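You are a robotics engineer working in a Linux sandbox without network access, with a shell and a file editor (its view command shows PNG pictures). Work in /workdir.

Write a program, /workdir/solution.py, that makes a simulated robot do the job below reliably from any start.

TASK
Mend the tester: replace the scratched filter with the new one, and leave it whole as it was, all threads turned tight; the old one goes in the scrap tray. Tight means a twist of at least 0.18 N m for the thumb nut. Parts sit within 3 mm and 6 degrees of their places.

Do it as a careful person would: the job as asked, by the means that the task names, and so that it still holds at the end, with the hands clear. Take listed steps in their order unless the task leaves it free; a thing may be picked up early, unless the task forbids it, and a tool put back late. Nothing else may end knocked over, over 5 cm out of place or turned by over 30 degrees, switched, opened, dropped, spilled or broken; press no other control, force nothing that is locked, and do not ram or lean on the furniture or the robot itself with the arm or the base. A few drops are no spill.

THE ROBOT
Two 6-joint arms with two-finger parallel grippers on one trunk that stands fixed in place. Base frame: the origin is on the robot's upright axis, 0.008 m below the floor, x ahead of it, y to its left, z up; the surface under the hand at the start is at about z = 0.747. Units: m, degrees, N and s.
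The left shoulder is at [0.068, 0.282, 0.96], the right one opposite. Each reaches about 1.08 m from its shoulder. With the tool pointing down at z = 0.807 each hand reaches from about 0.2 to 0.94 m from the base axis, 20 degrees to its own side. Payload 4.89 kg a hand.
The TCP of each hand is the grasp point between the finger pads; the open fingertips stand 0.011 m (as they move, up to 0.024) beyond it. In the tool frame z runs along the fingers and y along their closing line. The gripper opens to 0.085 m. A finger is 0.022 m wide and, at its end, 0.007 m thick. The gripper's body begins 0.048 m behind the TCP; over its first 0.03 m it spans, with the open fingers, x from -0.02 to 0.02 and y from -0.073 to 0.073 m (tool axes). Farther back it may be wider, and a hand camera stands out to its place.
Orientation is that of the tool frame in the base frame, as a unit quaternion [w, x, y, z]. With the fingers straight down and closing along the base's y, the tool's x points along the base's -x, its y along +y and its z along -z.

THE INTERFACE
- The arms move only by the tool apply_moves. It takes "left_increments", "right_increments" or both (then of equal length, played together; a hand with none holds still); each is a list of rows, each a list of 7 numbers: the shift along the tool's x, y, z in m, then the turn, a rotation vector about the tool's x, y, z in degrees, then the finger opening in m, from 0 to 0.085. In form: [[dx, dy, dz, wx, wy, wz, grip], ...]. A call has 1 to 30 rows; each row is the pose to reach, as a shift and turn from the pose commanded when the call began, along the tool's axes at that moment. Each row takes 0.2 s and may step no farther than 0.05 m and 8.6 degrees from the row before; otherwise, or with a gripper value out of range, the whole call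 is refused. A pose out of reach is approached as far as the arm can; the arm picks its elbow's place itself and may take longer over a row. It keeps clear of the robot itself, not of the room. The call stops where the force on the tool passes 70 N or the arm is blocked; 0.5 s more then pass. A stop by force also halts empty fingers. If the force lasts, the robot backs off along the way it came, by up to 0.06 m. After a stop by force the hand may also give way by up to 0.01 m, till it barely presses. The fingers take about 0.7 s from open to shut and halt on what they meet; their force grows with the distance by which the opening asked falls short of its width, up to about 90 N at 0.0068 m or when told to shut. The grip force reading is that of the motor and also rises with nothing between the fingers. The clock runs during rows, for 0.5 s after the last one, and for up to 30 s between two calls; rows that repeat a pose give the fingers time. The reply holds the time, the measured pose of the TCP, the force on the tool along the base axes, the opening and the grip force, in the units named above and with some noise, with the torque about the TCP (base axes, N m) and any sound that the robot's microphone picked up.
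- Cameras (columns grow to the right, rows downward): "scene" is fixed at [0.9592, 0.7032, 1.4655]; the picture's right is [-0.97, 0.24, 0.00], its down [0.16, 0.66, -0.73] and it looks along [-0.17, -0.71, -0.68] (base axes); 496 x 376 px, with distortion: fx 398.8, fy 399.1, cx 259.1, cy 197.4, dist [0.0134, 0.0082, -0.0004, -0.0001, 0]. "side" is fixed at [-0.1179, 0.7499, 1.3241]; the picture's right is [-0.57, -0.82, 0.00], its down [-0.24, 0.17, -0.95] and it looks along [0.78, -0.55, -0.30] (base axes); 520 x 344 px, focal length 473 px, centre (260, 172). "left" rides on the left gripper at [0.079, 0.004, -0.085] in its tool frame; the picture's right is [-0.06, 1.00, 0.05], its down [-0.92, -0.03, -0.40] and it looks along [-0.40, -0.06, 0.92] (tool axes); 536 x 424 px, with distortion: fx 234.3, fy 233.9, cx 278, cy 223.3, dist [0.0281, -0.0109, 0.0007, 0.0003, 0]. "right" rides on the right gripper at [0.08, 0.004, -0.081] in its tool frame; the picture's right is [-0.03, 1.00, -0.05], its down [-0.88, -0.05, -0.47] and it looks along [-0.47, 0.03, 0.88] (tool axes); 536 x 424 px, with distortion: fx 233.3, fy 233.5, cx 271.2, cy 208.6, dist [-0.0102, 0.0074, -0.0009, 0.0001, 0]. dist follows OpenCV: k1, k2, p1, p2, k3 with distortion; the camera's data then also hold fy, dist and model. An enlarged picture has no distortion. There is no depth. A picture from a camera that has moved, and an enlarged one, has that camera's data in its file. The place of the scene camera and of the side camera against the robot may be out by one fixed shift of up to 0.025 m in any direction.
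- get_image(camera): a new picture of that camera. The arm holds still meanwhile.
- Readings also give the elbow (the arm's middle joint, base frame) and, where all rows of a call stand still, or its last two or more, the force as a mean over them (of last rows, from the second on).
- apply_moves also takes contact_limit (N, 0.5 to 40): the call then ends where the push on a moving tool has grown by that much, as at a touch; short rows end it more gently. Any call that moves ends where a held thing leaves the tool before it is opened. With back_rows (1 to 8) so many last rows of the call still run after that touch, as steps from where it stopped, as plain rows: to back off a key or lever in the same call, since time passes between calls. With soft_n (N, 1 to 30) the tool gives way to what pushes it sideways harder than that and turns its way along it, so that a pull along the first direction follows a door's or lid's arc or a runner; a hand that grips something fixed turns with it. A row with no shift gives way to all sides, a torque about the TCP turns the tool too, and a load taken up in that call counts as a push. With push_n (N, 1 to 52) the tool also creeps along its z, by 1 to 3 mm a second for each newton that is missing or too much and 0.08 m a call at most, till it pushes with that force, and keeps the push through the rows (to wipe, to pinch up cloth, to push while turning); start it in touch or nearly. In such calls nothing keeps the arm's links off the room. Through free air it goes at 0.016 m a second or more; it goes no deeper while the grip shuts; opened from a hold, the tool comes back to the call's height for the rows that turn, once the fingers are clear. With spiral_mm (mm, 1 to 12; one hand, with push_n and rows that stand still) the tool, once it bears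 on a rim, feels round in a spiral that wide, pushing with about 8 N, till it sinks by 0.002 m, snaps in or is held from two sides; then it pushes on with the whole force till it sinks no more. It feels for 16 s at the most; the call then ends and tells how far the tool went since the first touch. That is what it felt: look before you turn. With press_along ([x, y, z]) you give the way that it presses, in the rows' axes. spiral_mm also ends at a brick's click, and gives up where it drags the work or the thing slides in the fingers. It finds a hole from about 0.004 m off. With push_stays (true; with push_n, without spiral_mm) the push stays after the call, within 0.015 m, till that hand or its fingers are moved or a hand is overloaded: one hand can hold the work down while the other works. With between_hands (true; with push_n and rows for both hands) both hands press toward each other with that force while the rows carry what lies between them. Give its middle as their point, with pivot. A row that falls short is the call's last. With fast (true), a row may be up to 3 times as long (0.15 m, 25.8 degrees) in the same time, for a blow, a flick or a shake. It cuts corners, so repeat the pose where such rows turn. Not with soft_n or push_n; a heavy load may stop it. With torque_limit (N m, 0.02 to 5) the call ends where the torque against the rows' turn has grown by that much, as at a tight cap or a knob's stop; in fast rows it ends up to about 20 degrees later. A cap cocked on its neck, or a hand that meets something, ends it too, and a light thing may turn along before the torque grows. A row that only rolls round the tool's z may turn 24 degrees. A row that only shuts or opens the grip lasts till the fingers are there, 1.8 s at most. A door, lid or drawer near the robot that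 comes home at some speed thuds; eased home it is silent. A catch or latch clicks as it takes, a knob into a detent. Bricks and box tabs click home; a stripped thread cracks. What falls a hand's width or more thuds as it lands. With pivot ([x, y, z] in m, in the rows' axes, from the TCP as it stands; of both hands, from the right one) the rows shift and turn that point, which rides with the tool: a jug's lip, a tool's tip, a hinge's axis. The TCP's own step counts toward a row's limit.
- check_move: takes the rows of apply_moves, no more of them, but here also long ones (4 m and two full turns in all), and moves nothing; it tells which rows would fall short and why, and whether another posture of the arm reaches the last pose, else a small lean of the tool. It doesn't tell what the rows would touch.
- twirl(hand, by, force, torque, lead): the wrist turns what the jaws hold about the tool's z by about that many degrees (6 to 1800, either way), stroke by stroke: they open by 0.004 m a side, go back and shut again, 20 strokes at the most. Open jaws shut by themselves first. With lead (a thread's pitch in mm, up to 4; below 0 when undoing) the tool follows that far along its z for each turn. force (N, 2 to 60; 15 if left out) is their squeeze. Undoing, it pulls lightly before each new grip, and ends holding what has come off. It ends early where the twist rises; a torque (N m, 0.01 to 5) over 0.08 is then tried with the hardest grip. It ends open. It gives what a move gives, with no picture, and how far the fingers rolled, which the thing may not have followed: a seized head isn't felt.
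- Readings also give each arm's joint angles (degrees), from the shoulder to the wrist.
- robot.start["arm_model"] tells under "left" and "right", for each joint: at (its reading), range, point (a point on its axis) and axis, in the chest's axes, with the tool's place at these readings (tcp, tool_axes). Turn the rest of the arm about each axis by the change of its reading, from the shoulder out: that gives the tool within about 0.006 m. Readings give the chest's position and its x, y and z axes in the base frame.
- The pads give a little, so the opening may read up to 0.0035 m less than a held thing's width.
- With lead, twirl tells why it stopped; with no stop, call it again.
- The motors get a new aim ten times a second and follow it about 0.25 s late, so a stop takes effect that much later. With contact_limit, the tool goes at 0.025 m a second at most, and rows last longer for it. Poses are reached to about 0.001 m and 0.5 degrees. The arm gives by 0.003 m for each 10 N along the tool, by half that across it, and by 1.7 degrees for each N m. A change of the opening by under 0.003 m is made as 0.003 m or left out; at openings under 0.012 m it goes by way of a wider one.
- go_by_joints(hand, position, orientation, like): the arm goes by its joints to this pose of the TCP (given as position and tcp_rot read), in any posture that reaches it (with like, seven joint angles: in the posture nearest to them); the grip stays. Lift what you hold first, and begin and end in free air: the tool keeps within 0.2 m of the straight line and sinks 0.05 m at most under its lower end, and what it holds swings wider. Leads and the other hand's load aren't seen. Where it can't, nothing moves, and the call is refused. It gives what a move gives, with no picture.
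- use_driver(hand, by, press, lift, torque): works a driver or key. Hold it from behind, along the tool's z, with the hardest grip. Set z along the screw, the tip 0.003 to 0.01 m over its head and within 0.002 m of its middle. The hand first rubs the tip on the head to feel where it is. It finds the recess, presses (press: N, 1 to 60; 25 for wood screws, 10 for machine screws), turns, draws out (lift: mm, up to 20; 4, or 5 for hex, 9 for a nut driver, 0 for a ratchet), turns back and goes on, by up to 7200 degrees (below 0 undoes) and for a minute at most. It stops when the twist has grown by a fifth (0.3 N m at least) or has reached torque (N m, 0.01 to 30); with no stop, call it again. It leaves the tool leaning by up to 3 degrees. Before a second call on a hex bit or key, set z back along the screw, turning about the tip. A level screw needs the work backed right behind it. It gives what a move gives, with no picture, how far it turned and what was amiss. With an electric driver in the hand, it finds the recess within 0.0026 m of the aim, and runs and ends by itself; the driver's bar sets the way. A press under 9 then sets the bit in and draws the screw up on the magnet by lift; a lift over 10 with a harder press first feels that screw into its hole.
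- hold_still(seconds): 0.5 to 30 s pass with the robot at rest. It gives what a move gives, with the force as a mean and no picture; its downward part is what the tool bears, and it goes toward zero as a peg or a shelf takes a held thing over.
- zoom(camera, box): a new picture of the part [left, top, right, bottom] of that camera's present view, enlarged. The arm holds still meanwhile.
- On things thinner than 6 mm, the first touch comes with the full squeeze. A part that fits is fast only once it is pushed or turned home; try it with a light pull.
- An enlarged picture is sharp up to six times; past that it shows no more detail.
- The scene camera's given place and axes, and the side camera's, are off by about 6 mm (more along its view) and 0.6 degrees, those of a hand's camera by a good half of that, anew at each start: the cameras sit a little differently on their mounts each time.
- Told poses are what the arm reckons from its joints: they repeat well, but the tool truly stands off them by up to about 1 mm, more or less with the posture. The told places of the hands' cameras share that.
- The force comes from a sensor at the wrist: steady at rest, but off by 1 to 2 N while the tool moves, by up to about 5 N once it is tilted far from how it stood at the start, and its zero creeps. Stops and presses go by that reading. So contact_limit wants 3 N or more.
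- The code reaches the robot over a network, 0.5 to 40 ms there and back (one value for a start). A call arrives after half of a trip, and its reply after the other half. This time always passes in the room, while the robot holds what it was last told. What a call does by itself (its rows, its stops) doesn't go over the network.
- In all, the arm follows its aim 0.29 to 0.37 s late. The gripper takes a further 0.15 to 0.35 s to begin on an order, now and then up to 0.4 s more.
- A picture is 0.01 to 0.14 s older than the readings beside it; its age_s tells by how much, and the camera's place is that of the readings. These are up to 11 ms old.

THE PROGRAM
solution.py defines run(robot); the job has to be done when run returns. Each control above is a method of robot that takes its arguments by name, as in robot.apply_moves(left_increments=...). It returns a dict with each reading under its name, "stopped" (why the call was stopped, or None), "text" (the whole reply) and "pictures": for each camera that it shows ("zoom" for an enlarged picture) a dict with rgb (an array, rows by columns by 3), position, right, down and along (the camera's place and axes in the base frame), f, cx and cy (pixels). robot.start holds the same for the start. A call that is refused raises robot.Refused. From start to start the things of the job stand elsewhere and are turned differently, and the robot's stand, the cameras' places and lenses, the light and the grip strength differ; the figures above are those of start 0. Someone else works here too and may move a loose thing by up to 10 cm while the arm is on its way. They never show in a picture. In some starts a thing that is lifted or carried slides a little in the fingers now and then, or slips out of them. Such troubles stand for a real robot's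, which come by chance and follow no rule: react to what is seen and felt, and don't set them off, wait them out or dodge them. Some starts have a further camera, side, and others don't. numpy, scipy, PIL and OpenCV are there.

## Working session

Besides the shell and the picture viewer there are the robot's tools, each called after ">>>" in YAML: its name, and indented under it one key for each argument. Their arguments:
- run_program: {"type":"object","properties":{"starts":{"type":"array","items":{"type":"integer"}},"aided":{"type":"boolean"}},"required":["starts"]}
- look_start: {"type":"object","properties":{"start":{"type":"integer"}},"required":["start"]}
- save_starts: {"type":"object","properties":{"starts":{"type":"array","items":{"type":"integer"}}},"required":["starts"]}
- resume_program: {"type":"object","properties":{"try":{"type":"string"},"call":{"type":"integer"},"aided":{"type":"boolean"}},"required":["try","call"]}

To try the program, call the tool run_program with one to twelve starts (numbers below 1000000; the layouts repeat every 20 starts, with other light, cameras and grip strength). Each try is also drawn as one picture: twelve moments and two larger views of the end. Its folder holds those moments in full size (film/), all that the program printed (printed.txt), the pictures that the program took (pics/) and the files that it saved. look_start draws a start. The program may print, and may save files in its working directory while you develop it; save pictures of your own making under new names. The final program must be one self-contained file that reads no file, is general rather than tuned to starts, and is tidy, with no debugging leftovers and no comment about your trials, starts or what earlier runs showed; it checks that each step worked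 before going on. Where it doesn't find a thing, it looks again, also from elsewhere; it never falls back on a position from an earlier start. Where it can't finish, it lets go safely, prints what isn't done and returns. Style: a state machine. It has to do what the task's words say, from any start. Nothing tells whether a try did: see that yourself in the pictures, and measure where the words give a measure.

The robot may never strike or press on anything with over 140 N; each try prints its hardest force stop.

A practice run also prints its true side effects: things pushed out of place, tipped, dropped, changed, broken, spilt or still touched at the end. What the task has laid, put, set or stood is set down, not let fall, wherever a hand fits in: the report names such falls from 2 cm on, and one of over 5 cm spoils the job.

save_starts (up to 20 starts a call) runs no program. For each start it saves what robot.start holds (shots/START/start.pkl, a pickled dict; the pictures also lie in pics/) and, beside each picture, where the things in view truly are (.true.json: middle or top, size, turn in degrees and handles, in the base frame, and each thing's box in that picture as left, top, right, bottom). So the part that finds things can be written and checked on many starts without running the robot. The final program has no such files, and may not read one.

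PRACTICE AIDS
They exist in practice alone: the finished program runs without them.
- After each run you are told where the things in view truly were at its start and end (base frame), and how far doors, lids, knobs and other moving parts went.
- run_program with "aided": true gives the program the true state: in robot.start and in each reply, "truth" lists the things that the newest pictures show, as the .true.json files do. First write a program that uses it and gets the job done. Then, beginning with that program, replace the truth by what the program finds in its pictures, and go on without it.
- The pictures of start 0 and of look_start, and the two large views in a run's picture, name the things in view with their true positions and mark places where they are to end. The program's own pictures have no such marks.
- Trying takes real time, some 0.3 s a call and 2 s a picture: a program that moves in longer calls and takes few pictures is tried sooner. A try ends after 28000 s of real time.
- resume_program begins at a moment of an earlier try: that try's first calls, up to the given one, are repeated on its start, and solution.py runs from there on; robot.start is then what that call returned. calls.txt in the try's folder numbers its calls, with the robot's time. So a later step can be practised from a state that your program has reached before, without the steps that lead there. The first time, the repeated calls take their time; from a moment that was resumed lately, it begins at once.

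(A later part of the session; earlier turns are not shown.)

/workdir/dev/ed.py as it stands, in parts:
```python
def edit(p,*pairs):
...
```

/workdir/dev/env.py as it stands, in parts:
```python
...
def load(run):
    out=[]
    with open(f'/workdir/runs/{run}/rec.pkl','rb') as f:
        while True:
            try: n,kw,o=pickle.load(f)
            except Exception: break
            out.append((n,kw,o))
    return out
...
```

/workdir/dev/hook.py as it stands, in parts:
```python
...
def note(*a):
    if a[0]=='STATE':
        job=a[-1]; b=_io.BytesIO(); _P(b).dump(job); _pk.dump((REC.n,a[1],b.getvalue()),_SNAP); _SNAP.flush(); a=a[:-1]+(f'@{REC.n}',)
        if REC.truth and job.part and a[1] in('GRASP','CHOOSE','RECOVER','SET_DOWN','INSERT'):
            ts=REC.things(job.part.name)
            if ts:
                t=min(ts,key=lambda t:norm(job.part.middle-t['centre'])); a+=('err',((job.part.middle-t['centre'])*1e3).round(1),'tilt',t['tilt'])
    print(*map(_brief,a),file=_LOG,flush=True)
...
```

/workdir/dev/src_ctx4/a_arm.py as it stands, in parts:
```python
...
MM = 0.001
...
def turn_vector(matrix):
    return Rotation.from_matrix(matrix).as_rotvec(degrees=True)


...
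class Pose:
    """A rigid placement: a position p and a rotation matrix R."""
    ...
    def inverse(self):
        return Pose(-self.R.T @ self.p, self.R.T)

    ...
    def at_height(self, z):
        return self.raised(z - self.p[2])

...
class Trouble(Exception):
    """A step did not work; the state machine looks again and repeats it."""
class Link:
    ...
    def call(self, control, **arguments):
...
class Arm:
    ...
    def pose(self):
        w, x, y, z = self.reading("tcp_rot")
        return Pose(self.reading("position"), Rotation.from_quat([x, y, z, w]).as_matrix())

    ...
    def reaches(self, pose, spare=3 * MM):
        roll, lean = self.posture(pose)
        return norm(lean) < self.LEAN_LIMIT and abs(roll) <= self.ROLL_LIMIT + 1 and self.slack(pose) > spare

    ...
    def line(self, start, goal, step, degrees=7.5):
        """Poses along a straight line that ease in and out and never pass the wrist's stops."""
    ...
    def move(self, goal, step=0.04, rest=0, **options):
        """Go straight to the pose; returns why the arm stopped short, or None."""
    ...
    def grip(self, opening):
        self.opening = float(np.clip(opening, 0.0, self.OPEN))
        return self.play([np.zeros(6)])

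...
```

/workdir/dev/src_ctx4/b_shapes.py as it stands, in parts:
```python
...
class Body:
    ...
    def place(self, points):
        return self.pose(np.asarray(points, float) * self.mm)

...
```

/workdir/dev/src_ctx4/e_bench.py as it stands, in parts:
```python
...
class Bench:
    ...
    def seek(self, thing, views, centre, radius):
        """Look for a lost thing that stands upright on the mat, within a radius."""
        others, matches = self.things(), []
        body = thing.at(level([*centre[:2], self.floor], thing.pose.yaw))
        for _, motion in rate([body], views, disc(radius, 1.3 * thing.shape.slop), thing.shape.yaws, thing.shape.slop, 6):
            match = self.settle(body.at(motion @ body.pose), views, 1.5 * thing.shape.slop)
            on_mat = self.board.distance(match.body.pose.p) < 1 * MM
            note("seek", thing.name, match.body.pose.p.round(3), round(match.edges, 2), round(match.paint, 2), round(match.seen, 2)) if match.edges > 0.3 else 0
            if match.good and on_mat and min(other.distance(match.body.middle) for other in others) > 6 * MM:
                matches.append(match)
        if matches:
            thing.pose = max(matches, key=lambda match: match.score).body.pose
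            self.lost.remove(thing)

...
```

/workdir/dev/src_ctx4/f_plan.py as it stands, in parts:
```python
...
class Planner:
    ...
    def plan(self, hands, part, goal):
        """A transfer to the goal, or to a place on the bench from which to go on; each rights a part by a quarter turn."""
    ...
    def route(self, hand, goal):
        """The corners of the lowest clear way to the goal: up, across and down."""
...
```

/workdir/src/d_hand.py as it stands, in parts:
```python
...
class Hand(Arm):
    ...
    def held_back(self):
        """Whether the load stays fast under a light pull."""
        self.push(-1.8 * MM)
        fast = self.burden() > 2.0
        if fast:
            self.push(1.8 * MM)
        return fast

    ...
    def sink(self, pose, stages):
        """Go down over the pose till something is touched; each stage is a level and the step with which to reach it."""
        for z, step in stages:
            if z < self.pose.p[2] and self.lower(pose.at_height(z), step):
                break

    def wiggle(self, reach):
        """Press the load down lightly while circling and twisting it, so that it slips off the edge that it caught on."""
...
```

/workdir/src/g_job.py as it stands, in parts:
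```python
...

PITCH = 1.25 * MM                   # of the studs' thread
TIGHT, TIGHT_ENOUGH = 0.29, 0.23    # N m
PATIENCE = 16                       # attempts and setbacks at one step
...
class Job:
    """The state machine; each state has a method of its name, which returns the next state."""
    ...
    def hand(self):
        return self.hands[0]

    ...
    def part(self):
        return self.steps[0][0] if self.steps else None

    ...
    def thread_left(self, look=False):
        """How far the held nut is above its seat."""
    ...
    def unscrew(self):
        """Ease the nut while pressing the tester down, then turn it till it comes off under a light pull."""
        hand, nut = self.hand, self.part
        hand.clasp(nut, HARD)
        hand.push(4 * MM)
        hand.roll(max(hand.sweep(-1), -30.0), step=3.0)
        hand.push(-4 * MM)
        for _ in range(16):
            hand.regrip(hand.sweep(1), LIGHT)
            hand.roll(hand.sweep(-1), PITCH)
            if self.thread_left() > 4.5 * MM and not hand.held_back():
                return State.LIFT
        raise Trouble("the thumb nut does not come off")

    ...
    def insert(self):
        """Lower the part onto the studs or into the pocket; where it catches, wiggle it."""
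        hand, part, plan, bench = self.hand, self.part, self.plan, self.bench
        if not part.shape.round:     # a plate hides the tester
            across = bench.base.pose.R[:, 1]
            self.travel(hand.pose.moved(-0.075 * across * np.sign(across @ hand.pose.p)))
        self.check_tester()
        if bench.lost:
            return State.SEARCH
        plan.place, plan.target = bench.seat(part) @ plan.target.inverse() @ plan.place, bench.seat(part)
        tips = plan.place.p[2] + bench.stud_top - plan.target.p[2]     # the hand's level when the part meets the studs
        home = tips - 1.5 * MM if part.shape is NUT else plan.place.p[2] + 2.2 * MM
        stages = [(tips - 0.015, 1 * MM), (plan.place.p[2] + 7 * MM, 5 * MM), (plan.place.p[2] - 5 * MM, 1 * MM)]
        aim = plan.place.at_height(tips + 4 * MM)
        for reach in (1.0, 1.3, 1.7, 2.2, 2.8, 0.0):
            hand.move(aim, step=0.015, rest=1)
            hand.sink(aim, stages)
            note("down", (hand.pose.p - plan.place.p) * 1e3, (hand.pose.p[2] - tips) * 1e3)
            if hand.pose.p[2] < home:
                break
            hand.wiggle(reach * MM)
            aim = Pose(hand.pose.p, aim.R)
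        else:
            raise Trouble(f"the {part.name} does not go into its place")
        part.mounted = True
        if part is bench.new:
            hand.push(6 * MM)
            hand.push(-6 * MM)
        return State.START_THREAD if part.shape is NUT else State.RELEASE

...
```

```bash
cd /workdir; cut -c1-200 runs/017_start1/log.txt | grep -v "zoom" | head -130
```

```text
TRIAL [ 0.  0. -0.]
   #428 t=703.7 l n=7 [0.4 -75.2 -0.1|-0 0 0|46.4] 776.5 34.9 898.7 F -0.47 -0.15 -1.18 Tz 0.03 w 51.8 42.8 j -35
tester [837.7613  79.1881 746.9404] -53.61
tester [837.6166  78.9568 746.9404] -53.7 0.84
   #430 t=706.1 l n=8 [-0.5 75.0 13.0|0 -0 -0|46.4] 837.4 78.8 885.7 F -0.9 0.1 -1.2 Tz 0.01 w 51.8 42.6 j -39
   #431 t=710.4 l n=20 [-0.0 0.0 19.0|0 -0 -0|46.4] cont=3.0 838.0 78.9 871.1 F -0.2 0.3 -0.1 Tz 0.02 w 51.8 42.0 j -39 stopped:row 19 : the force on the tool changed by as much as 
down [ 0.3834 -0.0568  7.8741] -10.663804394346554
   #432 t=717.0 l n=30 [-0.0 0.0 -0.0|0 0 0|46.4] push=3.0 pres=[0.0018080506254175117, 0.00356809990679739, 0.9999919997759936] 837.3 78.7 863.7 F 0.1 0.0 2.3 Tz 0.05 w 51.8 43.0 j -39
   #433 t=718.1 l n=2 [0.3 -0.7 0.0|-0 0 -0|46.4] 837.3 78.7 863.7 F -0.2 -0.4 2.3 Tz 0.04 w 51.8 42.8 j -39
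   #434 t=719.4 l n=7 [-0.0 0.0 5.5|-0 -0 -0|46.4] cont=3.0 837.2 78.8 863.7 F 0.1 0.6 0.7 Tz 0.03 w 51.8 42.4 j -39 stopped:row 4 ( the force on the tool changed by as much as w
down [-0.4166 -0.1568  0.4741] -18.063804394346516
   #435 t=721.7 l n=8 [0.1 -0.1 -34.8|0 -0 -0|46.4] 837.1 78.9 898.8 F 0.1 0.3 -1.6 Tz 0.01 w 51.8 42.4 j -39
hold eyepiece bridge [-0.5 -0.3  0.6] 0.3 0.87
TRIAL [ 1.08 -0.45 -0.12]
   #437 t=723.8 l n=7 [0.2 -75.0 -0.1|-0 -0 0|46.4] 776.5 34.0 898.7 F -0.03 0.17 -1.06 Tz 0.03 w 51.8 42.6 j -35
tester [837.6166  78.9568 746.9404] -53.7
tester [837.8783  78.4796 746.9404] -53.5 0.81
   #439 t=726.3 l n=8 [-1.8 75.0 12.9|-0 -0 -0|46.4] 838.4 77.6 885.2 F -0.1 0.1 -1.4 Tz 0.02 w 51.8 42.4 j -39
   #440 t=729.8 l n=20 [-0.0 -0.1 18.9|0 0 -0|46.4] cont=3.0 838.0 77.6 873.3 F -0.1 0.6 -1.1 Tz 0.04 w 51.8 42.5 j -39 stopped:row 15 : the force on the tool changed by as much as 
down [-0.1558  0.2545 10.0741] -8.463804394346575
   #441 t=736.5 l n=30 [-0.0 0.0 0.0|0 -0 0|46.4] push=3.0 pres=[0.002667719100169356, -0.0035869331721378236, 0.9999900085426964] 837.5 77.6 863.6 F 0.2 0.3 2.5 Tz 0.02 w 51.8 42.3 j -39
   #442 t=737.5 l n=2 [0.3 -0.4 -0.0|0 0 0|46.4] 837.5 77.6 863.6 F 0.0 0.6 2.3 Tz 0.02 w 51.8 42.7 j -39
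   #443 t=738.8 l n=7 [-0.0 -0.0 5.4|0 -0 0|46.4] cont=3.0 837.4 77.5 863.6 F 0.3 -0.2 1.0 Tz 0.01 w 51.8 42.7 j -39 stopped:row 4 ( the force on the tool changed by as much as w
down [-0.7558  0.1545  0.3741] -18.163804394346506
   #444 t=741.1 l n=8 [0.0 0.1 -34.9|-0 0 0|46.4] 837.3 77.5 898.3 F -0.6 0.4 -1.5 Tz -0.01 w 51.8 42.8 j -39
hold eyepiece bridge [-0.1 -0.2  0.6] 0.2 0.87
TRIAL [ 0.79 -0.22  0.08]
   #446 t=743.2 l n=7 [0.2 -75.1 -0.0|0 0 -0|46.4] 776.7 32.8 899.0 F 0.28 0.04 -1.47 Tz 0.01 w 51.5 42.8 j -34
tester [837.8783  78.4796 746.9404] -53.5
tester [837.2526  77.153  746.9404] -53.39 0.68
   #448 t=745.7 l n=8 [-1.2 74.6 12.8|0 -0 -0|46.4] 837.7 76.7 885.4 F -0.3 0.1 -1.6 Tz 0.03 w 51.5 42.5 j -39
   #449 t=749.8 l n=20 [-0.0 -0.1 18.9|0 -0 -0|46.4] cont=3.0 837.7 76.6 870.5 F -0.3 0.6 -0.5 Tz 0.02 w 51.5 42.6 j -39 stopped:row 18 : the force on the tool changed by as much as 
down [0.1533 0.2083 7.2741] -11.263804394346488
   #450 t=756.4 l n=30 [-0.0 0.0 -0.0|0 0 0|46.4] push=3.0 pres=[0.005383022359861751, 0.006251832960151822, 0.9999659682483757] 837.1 76.2 863.7 F -0.8 -0.2 2.3 Tz 0.06 w 51.5 42.8 j -39
   #451 t=757.5 l n=2 [0.0 -0.7 0.0|-0 0 -0|46.4] 837.0 76.2 863.7 F -0.2 0.3 2.4 Tz 0.06 w 51.5 42.7 j -39
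   #452 t=758.8 l n=7 [-0.0 0.0 5.5|-0 -0 -0|46.4] cont=3.0 836.9 76.1 863.7 F 0.1 -0.3 0.0 Tz 0.03 w 51.5 42.4 j -39 stopped:row 4 ( the force on the tool changed by as much as w
down [-0.6467 -0.2917  0.4741] -18.063804394346516
   #453 t=761.0 l n=8 [0.1 -0.0 -34.9|-0 0 -0|46.4] 836.7 76.1 898.8 F -0.5 -0.4 -1.0 Tz 0.02 w 51.5 42.5 j -39
hold eyepiece bridge [-0.4 -0.1  0.7] 0.3 0.89
TRIAL [-1.13  0.61  0.06]
   #455 t=763.1 l n=7 [-0.4 -75.1 -0.1|0 0 0|46.4] 777.1 30.4 898.1 F -0.04 -0.05 -1.92 Tz 0.03 w 51.5 42.7 j -34
tester [837.2526  77.153  746.9404] -53.39
tester [837.397   76.2066 746.9404] -53.69 0.8
   #457 t=765.8 l n=8 [1.3 76.2 12.9|0 -0 0|46.4] 837.3 76.7 885.5 F -0.8 -0.7 -1.0 Tz 0.0 w 51.5 42.6 j -38
   #458 t=770.4 l n=20 [0.2 0.1 18.9|0 -0 0|46.4] cont=3.0 837.5 76.7 866.8 F 0.6 0.5 -1.6 Tz 0.03 w 51.5 42.8 j -38
   #459 t=772.2 l n=10 [0.2 0.1 8.5|-0 -0 0|46.4] cont=3.0 837.5 77.2 863.6 F 0.0 0.4 0.1 Tz 0.02 w 51.5 42.5 j -38 stopped:row 6 ( the force on the tool changed by as much as w
down [ 0.2842 -0.2806  0.3741] -18.163804394346506
   #460 t=774.6 l n=9 [0.1 -0.0 -35.0|-0 0 0|46.4] 837.4 77.1 898.6 F -0.2 0.4 -1.6 Tz 0.02 w 51.5 42.3 j -39
hold eyepiece bridge [-0.2 -0.3  0.8] 0.2 0.87
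TRIAL [-0.41  0.69 -0.31]
   #462 t=776.8 l n=7 [0.3 -75.1 0.1|-0 0 0|46.4] 776.9 33.3 898.7 F 0.53 0.53 -1.26 Tz 0.02 w 51.5 42.7 j -35
tester [837.397   76.2066 746.9404] -53.69
tester [837.1557  76.4955 746.9404] -53.71 0.58
   #464 t=779.3 l n=8 [-0.0 75.1 12.8|-0 -0 0|46.4] 836.9 77.6 885.2 F -0.2 0.3 -0.9 Tz 0.03 w 51.5 42.9 j -40
   #465 t=783.5 l n=20 [-0.1 0.1 18.9|0 0 -0|46.4] cont=3.0 837.2 77.1 871.1 F -0.2 -0.6 0.5 Tz 0.03 w 51.5 42.1 j -40 stopped:row 19 : the force on the tool changed by as much as 
down [-0.2718 -0.1346  7.8741] -10.663804394346554
   #466 t=790.1 l n=30 [-0.0 0.0 0.0|0 -0 0|46.4] push=3.0 pres=[0.00177993414243673, -0.000911966257248482, 0.9999980000739973] 837.3 77.2 863.6 F 0.0 -0.9 2.4 Tz 0.03 w 51.5 43.0 j -40
   #467 t=791.2 l n=2 [0.0 0.1 0.0|0 0 -0|46.4] 837.2 77.2 863.6 F -0.4 -0.4 2.2 Tz -0.01 w 51.5 42.7 j -39
   #468 t=792.6 l n=7 [-0.0 0.0 5.4|-0 -0 0|46.4] cont=3.0 837.1 77.2 863.6 F -0.1 -0.9 0.1 Tz 0.02 w 51.5 42.9 j -39 stopped:row 5 ( the force on the tool changed by as much as w
down [-0.3718 -0.0346  0.3741] -18.163804394346506
   #469 t=794.9 l n=8 [0.0 0.0 -35.0|0 0 -0|46.4] 837.0 77.3 898.2 F 0.0 -0.9 -1.9 Tz 0.01 w 51.5 42.6 j -39
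hold eyepiece bridge [-0.1 -0.1  0.4] 0.2 0.88
TRIAL [-0.11 -0.88 -0.16]
   #471 t=797.0 l n=7 [0.1 -75.0 0.3|0 0 0|46.4] 776.4 33.1 897.9 F 0.14 0.12 -1.18 Tz 0.03 w 51.5 42.5 j -35
tester [837.1557  76.4955 746.9404] -53.71
tester [836.7288  77.1418 746.9404] -54.15 0.67
   #473 t=799.3 l n=7 [0.1 73.8 12.4|0 0 1|46.4] 835.9 76.4 885.4 F -0.3 -0.7 -1.3 Tz 0.03 w 51.5 42.5 j -40
   #474 t=803.6 l n=20 [0.1 0.0 18.9|0 -0 0|46.4] cont=3.0 836.4 76.8 870.9 F -0.1 0.4 0.2 Tz 0.04 w 51.5 42.6 j -40 stopped:row 19 : the force on the tool changed by as much as 
down [0.4485 0.0821 7.6741] -10.863804394346532
   #475 t=810.2 l n=30 [-0.0 0.0 0.0|0 -0 0|46.4] push=3.0 pres=[0.00177993414243673, -0.000911966257248482, 0.9999980000739973] 835.8 76.9 863.5 F 0.5 0.0 2.6 Tz 0.12 w 51.5 42.2 j -40
   #476 t=811.3 l n=2 [0.4 -0.4 -0.0|0 0 0|46.4] 835.8 76.9 863.5 F 0.7 0.2 2.4 Tz 0.1 w 51.5 43.0 j -40
   #477 t=812.7 l n=7 [-0.0 -0.0 5.3|0 -0 -0|46.4] cont=3.0 835.8 77.0 863.5 F 0.4 0.0 0.0 Tz 0.06 w 51.5 42.4 j -40 stopped:row 5 ( the force on the tool changed by as much as w
down [-0.1515  0.2821  0.2741] -18.263804394346494
   #478 t=815.1 l n=9 [0.0 0.2 -35.2|-0 -0 0|46.4] 835.7 76.7 898.9 F 0.7 0.5 -1.7 Tz 0.03 w 51.5 42.2 j -40
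hold eyepiece bridge [-0.4 -0.3  0.5] 0.2 0.91
TRIAL [-1.3  -1.05  0.4 ]
   #480 t=817.3 l n=7 [-0.8 -75.2 -0.5|-0 -0 0|46.4] 775.4 32.6 899.2 F 0.08 0.37 -1.31 Tz 0.0 w 51.5 42.6 j -36
tester [836.7288  77.1418 746.9404] -54.15
tester [836.3785  76.6337 746.9404] -54.13 0.74
   #482 t=819.8 l n=8 [1.6 74.3 13.5|0 -0 -1|46.4] 834.7 76.6 885.7 F -0.1 -0.1 -1.8 Tz 0.0 w 51.5 42.8 j -39
   #483 t=821.9 l n=20 [0.1 0.1 19.0|-0 -0 -0|46.4] cont=3.0 835.1 77.0 881.9 F -0.4 -0.2 -0.4 Tz 0.03 w 51.5 42.6 j -39 stopped:row 8 ( the force on the tool changed by as much as w
down [ 0.3335 -0.0783 18.6741] 0.13619560565347744
   #484 t=828.5 l n=30 [-0.0 0.0 -0.0|-0 0 0|46.4] push=3.0 pres=[-0.0035440673372794072, 0.0062801193222671225, 0.9999739995059905] 835.0 77.1 863.6 F 3.2 1.1 3.4 Tz 0.02 w 51.5 42.4 j -39
   #485 t=829.6 l n=2 [0.1 -0.0 0.0|-0 -0 -0|46.4] 835.0 77.1 863.5 F 0.6 1.5 3.8 Tz 0.04 w 51.5 42.6 j -39
   #486 t=830.9 l n=7 [-0.0 0.0 5.4|-0 0 -0|46.4] cont=3.0 835.0 77.1 863.6 F 1.0 1.2 1.1 Tz 0.04 w 51.5 42.8 j -39 stopped:row 4 ( the force on the tool changed by as much as w
down [0.2335 0.0217 0.3741] -18.163804394346506
   #487 t=833.4 l n=9 [-0.0 -0.1 -35.0|-0 -0 -0|46.4] 834.6 76.8 898.4 F 0.2 0.9 -1.8 Tz -0.01 w 51.5 42.3 j -39
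hold eyepiece bridge [-0.3 -0.1  0.4] 0.1 0.89
TRIAL [-0.97 -0.07  0.77]
   #489 t=835.5 l n=7 [0.8 -75.4 0.3|0 0 0|46.4] 773.3 32.8 897.7 F 0.0 0.29 -1.83 Tz 0.01 w 51.5 42.6 j -34
tester [836.3785  76.6337 746.9404] -54.13
tester [834.8636  76.8827 746.9404] -53.56 0.7
   #491 t=838.0 l n=8 [-0.0 75.3 12.4|-0 0 -1|46.4] 833.5 77.7 885.2 F 0.2 0.2 -1.0 Tz 0.02 w 51.5 42.2 j -38
   #492 t=840.0 l n=20 [-0.1 0.1 18.9|0 0 -0|46.4] cont=3.0 833.5 77.8 882.2 F -0.3 0.5 0.1 Tz 0.02 w 51.5 42.6 j -38 stopped:row 8 ( the force on the tool changed by as much as w
down [-0.7374  0.1786 18.9741] 0.4361956056534444
   #493 t=846.7 l n=30 [-0.0 0.0 0.0|0 -0 0|46.4] push=3.0 pres=[0.0017904924053946585, -0.0053634839465170345, 0.9999840134606663] 834.5 78.0 863.7 F 2.6 2.4 2.4 Tz -0.14 w 51.5 42.9 j -38
   #494 t=847.7 l n=2 [-0.4 0.9 0.0|0 0 -0|46.4] 834.9 78.2 863.7 F 0.7 1.9 2.6 Tz -0.09 w 51.5 42.7 j -38
   #495 t=849.1 l n=7 [0.0 0.0 5.5|-0 -0 -0|46.4] cont=3.0 834.9 78.2 863.7 F 0.2 0.9 -0.3 Tz -0.01 w 51.5 42.2 j -38 stopped:row 4 ( the force on the tool changed by as much as w
down [0.6626 0.5786 0.4741] -18.063804394346516
   #496 t=851.5 l n=9 [-0.1 -0.2 -35.1|-0 0 0|46.4] 834.8 78.0 898.5 F 0.0 0.1 -2.2 Tz 0.01 w 51.5 42.4 j -38
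hold eyepiece bridge [-0.3 -0.1  0.3] 0.0 0.9
TRIAL [2.03 0.99 0.07]
   #498 t=853.7 l n=7 [0.8 -75.1 0.6|0 0 0|46.4] 774.4 32.9 897.6 F -0.32 0.15 -1.76 Tz 0.01 w 51.5 43.3 j -34
tester [834.8636  76.8827 746.9404] -53.56
tester [834.4196  77.4518 746.9404] -53.36 0.74
   #500 t=856.1 l n=8 [-3.0 75.5 12.1|-0 0 0|46.4] 836.9 76.0 885.8 F -0.3 -0.5 -1.6 Tz 0.03 w 51.5 42.7 j -38
   #501 t=858.2 l n=21 [0.1 -0.0 19.0|0 -0 0|46.4] cont=3.0 837.1 75.9 882.2 F -0.2 0.3 -0.8 Tz 0.01 w 51.5 42.5 j -38 stopped:row 8 ( the force on the tool changed by as much as w
down [ 0.6745 -0.5122 18.9741] 0.4361956056534444
   #502 t=864.8 l n=30 [-0.0 0.0 0.0|-0 -0 0|46.4] push=3.0 pres=[-0.0008908454122962692, -0.0017917003236071032, 0.9999979981001972] 836.8 76.0 882.1 F 0.0 -0.5 2.5 Tz 0.0 w 51.5 43.0 j -38
   #503 t=865.9 l n=2 [0.3 -0.2 -0.0|0 -0 0|46.4] 835.9 76.2 882.0 F 0.7 0.2 3.7 Tz 0.03 w 51.5 43.0 j -38
   #504 t=867.2 l n=17 [-0.0 0.0 15.3|0 -0 -0|46.4] cont=3.0 835.8 76.2 882.0 F 0.2 0.7 0.1 Tz 0.01 w 51.5 43.3 j -39 stopped:row 4 ( the force on the tool changed by as much as w
down [-0.6255 -0.2122 18.7741] 0.23619560565346642
   #505 t=873.8 l n=30 [-0.0 0.0 0.0|0 -0 0|46.4] push=3.0 pres=[0.001787696524001277, -0.0008988530115079209, 0.9999979981001968] 836.1 76.1 863.6 F -0.6 1.3 3.0 Tz 0.03 w 51.5 42.9 j -38
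   #506 t=874.9 l n=2 [-0.3 0.2 0.0|0 0 -0|46.4] 836.1 76.1 863.6 F -0.1 0.9 2.0 Tz 0.0 w 51.5 42.7 j -38
   #507 t=876.2 l n=7 [0.0 -0.0 5.4|0 0 -0|46.4] cont=3.0 836.1 76.0 863.6 F 0.0 0.4 -0.7 Tz 0.03 w 51.5 42.4 j -38 stopped:row 4 ( the force on the tool changed by as much as w
down [-0.3255 -0.4122  0.3741] -18.163804394346506
   #508 t=878.6 l n=9 [-0.1 0.0 -35.0|0 -0 0|46.4] 835.9 75.9 898.0 F 0.0 0.6 -2.7 Tz -0.01 w 51.5 43.3 j -38
hold eyepiece bridge [-0.5 -0.2  0.3] 0.1 0.89
real time 453 cpu 4
```

```bash
cd /workdir && cat dev/t6.py; awk '/STATE GRASP thumb nut/{c++} c==2{print}' runs/016_start8/log.txt | cut -c1-170 | head -90
```

```text
exec(open('/workdir/dev/env.py').read())
for name in sys.argv[1:]:
    r=Run(name); out=[]
    for n,(c,kw,o) in r.calls.items():
        h='left' if 'left_increments' in kw else 'right'; rows=kw.get(h+'_increments')
        if not rows: continue
        if len(rows)==3 and not np.any(np.array(rows)[:,:6]) and o[h+'_gripper_force']<2: F0=np.array(o[h+'_mean force']); T0=np.array(o[h+'_ft_torque'])
        if len(rows)==2 and abs(rows[0][2]+0.0018)<1e-6 and rows[0][6]<0.03:
            o=r.calls[n+1][2]; F=o[h+'_mean force']-F0; T=o[h+'_ft_torque']-T0
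            out.append(f'{-F[2]:.1f}/{norm(F[:2]):.1f}/{norm(T)*100:.0f}')
    print(name,*out)
STATE GRASP thumb nut @88 err [-0.1 -0.1 -2. ] tilt 0
   #89 t=166.6 l n=1 [0.0 0.0 0.0|0 0 0|33.6] 693.3 -9.2 929.3 F -0.53 -0.83 0.01 Tz 0.02 w 33.7 0.0 j -52
   #90 t=167.9 l n=3 [-0.5 2.2 19.0|0 0 -1|33.6] 696.0 -9.5 909.4 F -0.3 -0.3 0.1 Tz -0.01 w 33.7 0.0 j -50
   #91 t=169.3 l n=4 [-0.1 -0.1 12.3|-0 0 0|33.6] cont=4.800000000000001 696.0 -9.6 897.9 F -0.2 -0.4 0.2 Tz 0.02 w 33.7 0.1 j -50
   #92 t=170.6 l n=3 [0.0 0.0 0.0|0 0 0|33.6] 696.1 -9.6 898.0 F -0.2 -0.29 0.28 Tz 0.02 w 33.7 0.1 j -50
   #93 t=171.8 l n=1 [0.0 0.0 0.0|0 0 0|21.6] 695.9 -9.7 898.1 F -0.44 -0.26 0.39 Tz 0.02 w 25.3 18.3 j -50
STATE UNSCREW thumb nut @93
   #94 t=173.1 l n=1 [0.0 0.0 0.0|0 0 0|16.6] 695.9 -9.7 898.1 F -0.23 -0.17 0.48 Tz 0.02 w 25.3 37.9 j -50
   #95 t=174.2 l n=2 [0.0 0.0 4.0|0 0 0|16.6] 695.9 -9.7 898.1 F -1.6 0.6 8.2 Tz 0.01 w 25.3 38.1 j -50
   #96 t=176.8 l n=10 [0.0 0.0 -0.0|0 0 -30|16.6] 695.8 -9.8 898.2 F -1.9 0.9 10.0 Tz -0.01 w 25.3 38.3 j -21
   #97 t=177.9 l n=2 [0.0 0.0 -4.0|0 0 0|16.6] 695.8 -9.8 898.2 F -0.4 0.3 3.1 Tz -0.01 w 25.3 38.6 j -21
   #98 t=179.2 l n=1 [0.0 0.0 0.0|0 0 0|33.6] 696.0 -10.0 897.3 F -0.71 -0.46 1.02 Tz 0.01 w 34.1 0.0 j -21
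   #99 t=181.2 l n=7 [0.0 0.0 0.0|0 0 148|33.6] 695.8 -10.0 897.8 F -0.4 -0.7 0.2 Tz 0.01 w 34.1 0.1 j -168
   #100 t=182.7 l n=1 [0.0 0.0 0.0|0 0 0|21.6] 695.8 -9.4 898.4 F 0.7 0.86 0.99 Tz -0.03 w 25.3 18.6 j -168
   #101 t=186.3 l n=15 [0.0 0.0 -1.2|0 0 -336|21.6] 695.7 -10.2 899.2 F -0.5 -2.9 0.3 Tz -0.03 w 25.3 18.0 j 168
left 1.95
   #102 t=187.6 l n=1 [0.0 0.0 0.0|0 0 0|33.6] 695.7 -9.7 898.9 F -0.57 -0.96 0.48 Tz -0.01 w 34.3 0.2 j 168
   #103 t=191.2 l n=15 [0.0 0.0 0.0|0 0 336|33.6] 695.7 -10.1 898.8 F -0.5 -0.2 0.1 Tz 0.0 w 34.3 0.1 j -168
   #104 t=192.5 l n=1 [0.0 0.0 0.0|0 0 0|21.6] 695.7 -10.3 899.0 F -0.24 -0.47 -0.01 Tz 0.0 w 25.3 19.1 j -168
   #105 t=196.2 l n=15 [0.0 0.0 -1.2|0 0 -336|21.6] 696.0 -10.9 900.3 F -0.6 -2.7 -0.1 Tz -0.01 w 25.3 17.9 j 168
left 3.05
   #106 t=197.4 l n=1 [0.0 0.0 0.0|0 0 0|33.6] 695.6 -9.8 900.1 F -0.33 -1.16 -0.28 Tz 0.02 w 34.1 0.1 j 168
   #107 t=201.1 l n=15 [0.0 0.0 0.0|0 0 336|33.6] 695.8 -10.1 900.5 F -0.5 -0.3 0.0 Tz 0.02 w 34.1 0.1 j -168
   #108 t=202.2 l n=1 [0.0 0.0 0.0|0 0 0|21.6] 695.8 -10.9 900.8 F -0.67 -2.68 0.65 Tz 0.02 w 25.5 18.6 j -168
   #109 t=205.8 l n=15 [0.0 0.0 -1.2|0 0 -336|21.6] 695.5 -11.1 902.0 F 0.1 -3.9 1.7 Tz -0.02 w 25.5 18.0 j 168
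left 4.75
   #110 t=206.9 l n=2 [0.0 0.0 -1.8|0 0 0|21.6] 695.5 -10.6 902.4 F -0.2 -2.7 -1.3 Tz -0.03 w 25.5 18.8 j 168
   #111 t=208.1 l n=3 [0.0 0.0 0.0|0 0 0|21.6] 695.5 -10.2 902.4 F -0.06 -2.7 -1.13 Tz -0.02 w 25.5 18.7 j 168
STATE LIFT thumb nut @111
   #112 t=209.7 l n=4 [-0.0 0.0 -12.2|0 -0 -0|21.6] cont=6.0 695.9 -10.5 912.4 F 0.4 -2.9 0.2 Tz -0.02 w 25.5 18.1 j 168 stopped:row 4 ( the force on the tool changed by 
TROUBLE the thumb nut did not come free
STATE RECOVER thumb nut @112 err [ -3.1   1.9 -15. ] tilt 5
   #113 t=210.9 l n=3 [0.0 0.0 0.0|0 0 0|21.6] 695.9 -10.4 912.2 F 0.36 -2.57 -0.37 Tz -0.04 w 25.5 19.0 j 168
   #114 t=213.2 l n=12 [-0.1 -0.2 15.1|-0 0 -0|21.6] cont=3.0 696.0 -10.0 904.0 F -1.1 0.1 -4.7 Tz 0.0 w 25.3 18.6 j 168 stopped:row 9 ( the force on the tool changed by 
   #115 t=214.4 l n=1 [0.0 0.0 0.0|0 0 0|33.6] 696.0 -10.0 904.1 F -0.72 -0.17 -1.32 Tz 0.0 w 33.7 0.1 j 168
   #116 t=215.9 l n=4 [0.0 -0.0 -10.2|0 -0 -0|33.6] cont=7.0 695.5 -9.7 914.1 F -0.3 0.0 -0.2 Tz 0.0 w 33.7 0.1 j 168
STATE CHOOSE thumb nut @116 err [-3.1  3.9 -5. ] tilt 0
STATE APPROACH thumb nut @116
plan left BENCH [ 0.     0.    27.854] (-50.43052667264081, array([0., 0., 0.])) (22.289983705030124, array([0., 0., 0.])) [0.614  0.0379 0.7593]
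   #117 t=222.7 l n=30 [0.2 0.2 -14.7|0 -0 -145|33.6] 695.6 -10.2 928.5 F -0.5 0.0 -0.3 Tz 0.0 w 33.7 0.1 j -47
   #118 t=224.0 l n=3 [-0.0 -0.0 -0.2|0 0 4|33.6] 695.5 -10.2 928.7 F -0.78 -0.15 -0.22 Tz 0.0 w 33.7 0.0 j -50
   #119 get_image left
track scrap tray [-0.3  0.1  0. ] 0.5 0.46 0.1
track thumb nut [0.8 0.8 0. ] 0.64 0.99 1.0
track new filter [10.2 -1.8  0. ] 0.52 1.0 0.27
   #120 zoom left [131, 0, 496, 288]
tester [695.5236  46.7311 759.3428] -89.45
tester [695.8024  41.0944 759.3428] -85.75 0.18
STATE CHOOSE thumb nut @120 err [ 0.8 -1.6 -5. ] tilt 0
STATE SEARCH thumb nut @120
   #121 t=229.8 l n=24 [58.4 18.1 -11.8|-0 -0 -154|33.6] 697.4 51.5 940.7 F -0.91 -0.33 -0.01 Tz 0.02 w 33.7 0.1 j 99
   #122 get_image left
   #123 t=233.9 l n=17 [-112.0 59.7 -40.1|-0 -0 100|33.6] 659.7 172.5 981.3 F -0.51 -0.43 -0.29 Tz 0.0 w 33.7 0.0 j -10
   #124 get_image left
   #125 t=236.6 l n=10 [0.1 -220.2 0.4|-0 -0 -0|33.6] 583.0 -34.4 980.5 F -0.85 -0.04 -0.16 Tz 0.0 w 33.7 0.0 j 9
   #126 get_image left
   #127 t=240.7 l n=17 [-78.2 100.2 39.8|-0 -0 100|33.6] 691.1 32.8 940.8 F -0.95 -0.32 -0.17 Tz -0.01 w 33.7 0.0 j -99
   #128 get_image left
seek_tester [(0.59, array([0.691, 0.043, 0.759])), (0.59, array([0.691, 0.043, 0.759])), (0.59, array([0.691, 0.043, 0.759])), (0.27, array([0.691, 0.043, 0.759]))]
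   #129 t=253.2 l n=30 [18.4 -8.3 0.0|-0 0 160|33.6] 693.3 52.7 941.0 F -0.96 -0.52 0.18 Tz 0.0 w 33.7 0.0 j 99
   #130 zoom left [120, 77, 417, 312]
   #131 t=257.4 l n=17 [-112.2 59.8 -39.9|0 0 100|33.6] 654.7 174.0 980.8 F -0.66 -0.58 -0.42 Tz 0.0 w 33.7 0.0 j -10
   #132 zoom left [72, 166, 284, 334]
   #133 t=260.1 l n=10 [-0.1 -220.1 0.3|-0 0 -0|33.6] 577.9 -32.3 980.2 F -0.48 -0.05 -0.18 Tz 0.01 w 33.7 0.1 j 10
   #134 zoom left [267, 167, 485, 339]
   #135 t=264.2 l n=17 [-78.2 100.1 39.9|0 -0 100|33.6] 685.6 33.6 940.5 F -1.16 -0.5 -0.14 Tz 0.02 w 33.7 0.0 j -99
   #136 zoom left [123, 77, 416, 309]
STATE CHOOSE thumb nut @136 err [ 0.5  0.5 -5.5] tilt 0
STATE APPROACH thumb nut @136
plan left BENCH [ 0.     0.    27.854] (-42.35097690388346, array([0., 0., 0.])) (-117.5720863758757, array([0., 0., 0.])) [0.799  0.0353 0.7593]
   #137 t=267.7 l n=11 [-34.2 35.7 11.6|0 0 -54|33.6] 699.7 -13.2 928.6 F -0.57 -0.14 -0.27 Tz 0.01 w 33.7 0.1 j -42
   #138 get_image left
track scrap tray [0. 0. 0.] 0.0 0.0 0.0
track thumb nut [0.7 0.9 0. ] 0.65 0.99 1.0
track new filter [0.  2.5 0. ] 0.61 1.0 0.1
   #139 zoom left [223, 202, 330, 286]
check thumb nut [-0.33 -0.29  4.27] 0.83 0.99 1.0
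```

```bash
cd /workdir && python - <<'E'
import sys; sys.path.insert(0,'/workdir/dev')
from ed import edit
edit('src/g_job.py',
(('''        aim = plan.place.at_height(tips + 4 * MM)
''','''        part.mounted = True
        if part is bench.new:'''),
'''        aim, reaches = plan.place.at_height(tips + 4 * MM), [1.0, 1.4, 1.8, 2.4, 3.0]
        while True:
            hand.move(aim, step=0.015, rest=1)
            hand.sink(aim, stages)
            note("down", (hand.pose.p - plan.place.p) * 1e3, (hand.pose.p[2] - tips) * 1e3)
            if hand.pose.p[2] < home:
                break
            if not reaches:
                raise Trouble(f"the {part.name} does not go into its place")
            hand.wiggle(reaches.pop(0) * MM)
            aim = Pose(hand.pose.p, aim.R)
'''),
('''            if self.thread_left() > 4.5 * MM and not hand.held_back():
''','''            if self.thread_left() > THREAD + PITCH and self.thread_left(look=True) > THREAD - 2 * MM and not hand.held_back():
'''),
('''PITCH = 1.25 * MM                   # of the studs' thread
''','''THREAD, PITCH = 8 * MM, 1.25 * MM   # how far a nut runs on its stud, in all and in one turn
'''),
("then turn it till it comes off under a light pull.","then turn it past the thread's end and try it with a light pull."),
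)
edit('src/e_bench.py',(" if match.edges > 0.3 else 0",""))
E
grep -l "slipped\|left the\|leaves" runs/*/log.txt runs/*/calls.txt 2>/dev/null; grep -h -i "slip\|left the" runs/*/calls.txt | cut -c1-250 | head; cat dev/exp_slip.py | head -30
```

```text
runs/010_start2/log.txt

def _proj(pic,P):
    d=np.array(P)-pic['position']; z=d@pic['along']
    return pic['f']*(d@pic['right'])/z+pic['cx'],pic['f']*(d@pic['down'])/z+pic['cy']
def _zoom(link,c,full,P,k):
    H,W=full['rgb'].shape[:2]; u,v=_proj(full,P); w,h=W/k,H/k
    l=np.clip(u-w/2,0,W-w); t=np.clip(v-h/2,0,H-h)
    return link.call('zoom',camera=c,box=[int(l),int(t),int(l+w),int(t+h)])
def reachable(arm,p,roll=None):
    for tilt in range(0,45,3):
        b=arm.arm_bearing(Pose(p,FINGERS_DOWN))[0]
        P=Pose(p,hand_axes(b if roll is None else roll,-heading(b+90)*tilt))
        if arm.reaches(P,0.01): return P
    return P
def run(robot):
    link=Link(robot); arms=[Arm(link,s) for s in('left','right')]
    base=robot.things('tester base')[0]; c=np.array(base['centre']); yaw=base['yaw']
    arm=max(arms,key=lambda a:a.slack(Pose(c,FINGERS_DOWN))); other=arms[1-arms.index(arm)]
    note(vars(arm))
    other.move(Pose([0.42,other.sign*0.38,1.08],FINGERS_DOWN))
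    for dy in(0.15,-0.1):
        arm.move(reachable(arm,np.r_[c[0]-0.03,c[1]+dy,1.05],0),rest=2); link.call('get_image',camera=arm.side)
    top=c+[0,0,0.06]
    for roll,back in((0,0.05),(80,0.05),(-80,0.05)):
        P=reachable(arm,top+UP*0.08+heading(roll+yaw+90)*(0.08-back),roll+yaw+90)
        arm.move(P,rest=2); f=link.call('get_image',camera=arm.side)['pictures'][arm.side]; _zoom(link,arm.side,f,top-UP*0.02,2)
    arm.move(Pose([0.5,arm.sign*0.3,1.08],FINGERS_DOWN)); link.call('get_image',camera='scene')
    if not robot.things('new filter'): return
    t=robot.things('new filter')[0]; fp=np.array(t['centre']); d=t['size'][0]
    arm=max(arms,key=lambda a:a.slack(Pose(fp,FINGERS_DOWN)))
```

```bash
cd /workdir && grep -n -B14 -A8 "slipped\|left the\|leaves" runs/010_start2/log.txt | cut -c1-220 | head -70; grep -h "^hold" runs/01[056]_*/log.txt | awk '{print}' | sort -t']' -k2 -n -r | head -12
```

```text
256-   #161 zoom right [198, 173, 306, 257]
257-part [ 0.08 -0.12  0.  ] 0.9 0.74 1.0
258-STATE GRASP spacer tube @161 err [-1.1 -0.  -1.9] tilt 0
259-   #162 t=288.0 r n=1 [0.0 0.0 0.0|0 0 0|25.6] 651.9 -198.0 918.8 F -0.84 0.49 -0.39 Tz 0.02 w 25.5 0.2 j 7
260-   #163 t=289.1 r n=2 [0.1 0.1 12.3|0 0 -0|25.6] 651.8 -198.0 906.8 F -0.8 0.3 -0.1 Tz 0.03 w 25.5 0.0 j 7
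261-   #164 t=292.4 r n=13 [-0.2 -0.1 59.6|0 0 -0|25.6] cont=4.0 651.8 -197.8 847.0 F -1.0 -0.3 -0.5 Tz 0.02 w 25.5 0.1 j 7
262-   #165 t=293.7 r n=3 [0.0 0.0 0.0|0 0 0|25.6] 651.8 -197.8 846.9 F -1.01 -0.07 -0.49 Tz 0.03 w 25.5 0.1 j 7
263-   #166 t=295.2 r n=1 [0.0 0.0 0.0|0 0 0|13.6] 651.8 -197.8 847.0 F -0.72 -0.02 -0.16 Tz 0.03 w 16.7 19.4 j 7
264-   #167 zoom right [167, 215, 331, 345]
265-hold spacer tube [-1.18 -0.27 -0.67] [ 0.09 -0.47  0.  ] 1.0 0.77 0.19
266-STATE LIFT spacer tube @167
267-   #168 t=299.4 r n=17 [-0.0 0.1 -79.7|0 -0 -0|13.6] cont=7.0 652.1 -197.8 926.5 F -1.0 -0.3 -1.1 Tz 0.0 w 16.7 19.4 j 7
268-STATE CARRY spacer tube @168
269-   #169 t=300.3 r n=1 [0.4 0.1 -3.9|0 0 0|13.6] 651.8 -196.8 930.7 F -0.6 0.0 -1.0 Tz 0.0 w 16.7 19.1 j 7
270:   #170 t=302.0 r n=5 [-63.0 72.7 -0.5|0 -0 -13|13.6] 712.3 -122.4 930.1 F -1.1 0.1 0.1 Tz 0.02 w 13.6 0.0 j -1 stopped:row 5 (: the held thing left the tool; the commanded  heard:thud
271:TROUBLE stopped on the way: stopped in row 5 (right hand): the held thing left the tool; the commanded pose is now the measured one
272-real time 473 cpu 14
hold scratched filter [-0.4  0.1  1.9] 5.4 0.72
hold scratched filter [-0.6 -0.   1.3] 2.9 0.7
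hold scratched filter [-0.5 -0.1  1.4] 1.5 0.7
hold stage plate [-0.9 -0.3  0.4] 1.2 0.65
hold stage plate [0.1 0.4 0.2] 1.1 0.69
hold stage plate [-0.7  0.1  0.8] 1.0 0.83
hold eyepiece bridge [-0.9 -0.2  0.4] 0.8 0.69
hold scratched filter [ 0.1  0.1 -0.2] 0.7 0.73
hold new filter [-0.2 -0.   0.6] 0.7 0.67
hold eyepiece bridge [-0.6  0.2  0.6] 0.7 0.86
hold stage plate [-0.4  0.4  0.4] 0.6 0.8
hold stage plate [ 0.3 -0.3  0.5] 0.6 0.85
```

```bash
cd /workdir && cat > dev/exp5.py <<'E'
# fault injection for testing the recovery: the fingers open for a moment somewhere on the way
_rng=np.random.default_rng(); _seen=set(); _travel=Job.travel
def _drop_travel(self,goal):
    hand=self.hand; key=len(self.steps)
    if not hand.load or key in _seen: return _travel(self,goal)
    _seen.add(key)
    if _rng.random()>0.4: return _travel(self,goal)
    path=[]; a=hand.aim
    for c in self.planner.route(hand,goal): path+=hand.line(a,c,0.025); a=c
    k=int(_rng.integers(1,max(2,min(len(path),24))))
    path=(path+[path[-1]]*4)[:k+3]; rows=[]
    for i,p in enumerate(path):
        s=hand.aim.inverse()@p; rows.append([*map(float,np.r_[s.p,turn_vector(s.R)]),float(hand.opening if i<k else hand.load.width+3*MM)])
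    r=hand.link.call('apply_moves',**{hand.side+'_increments':rows}); hand.aim=hand.pose if r['stopped'] else path[-1]
    hand.grip(hand.opening); note('DROPPED',hand.load.name,(hand.pose@hand.hold).p)
    raise Trouble('DROP')
Job.travel=_drop_travel
E
python dev/build.py exp=dev/exp5.py
```

```text
1929 lines
```

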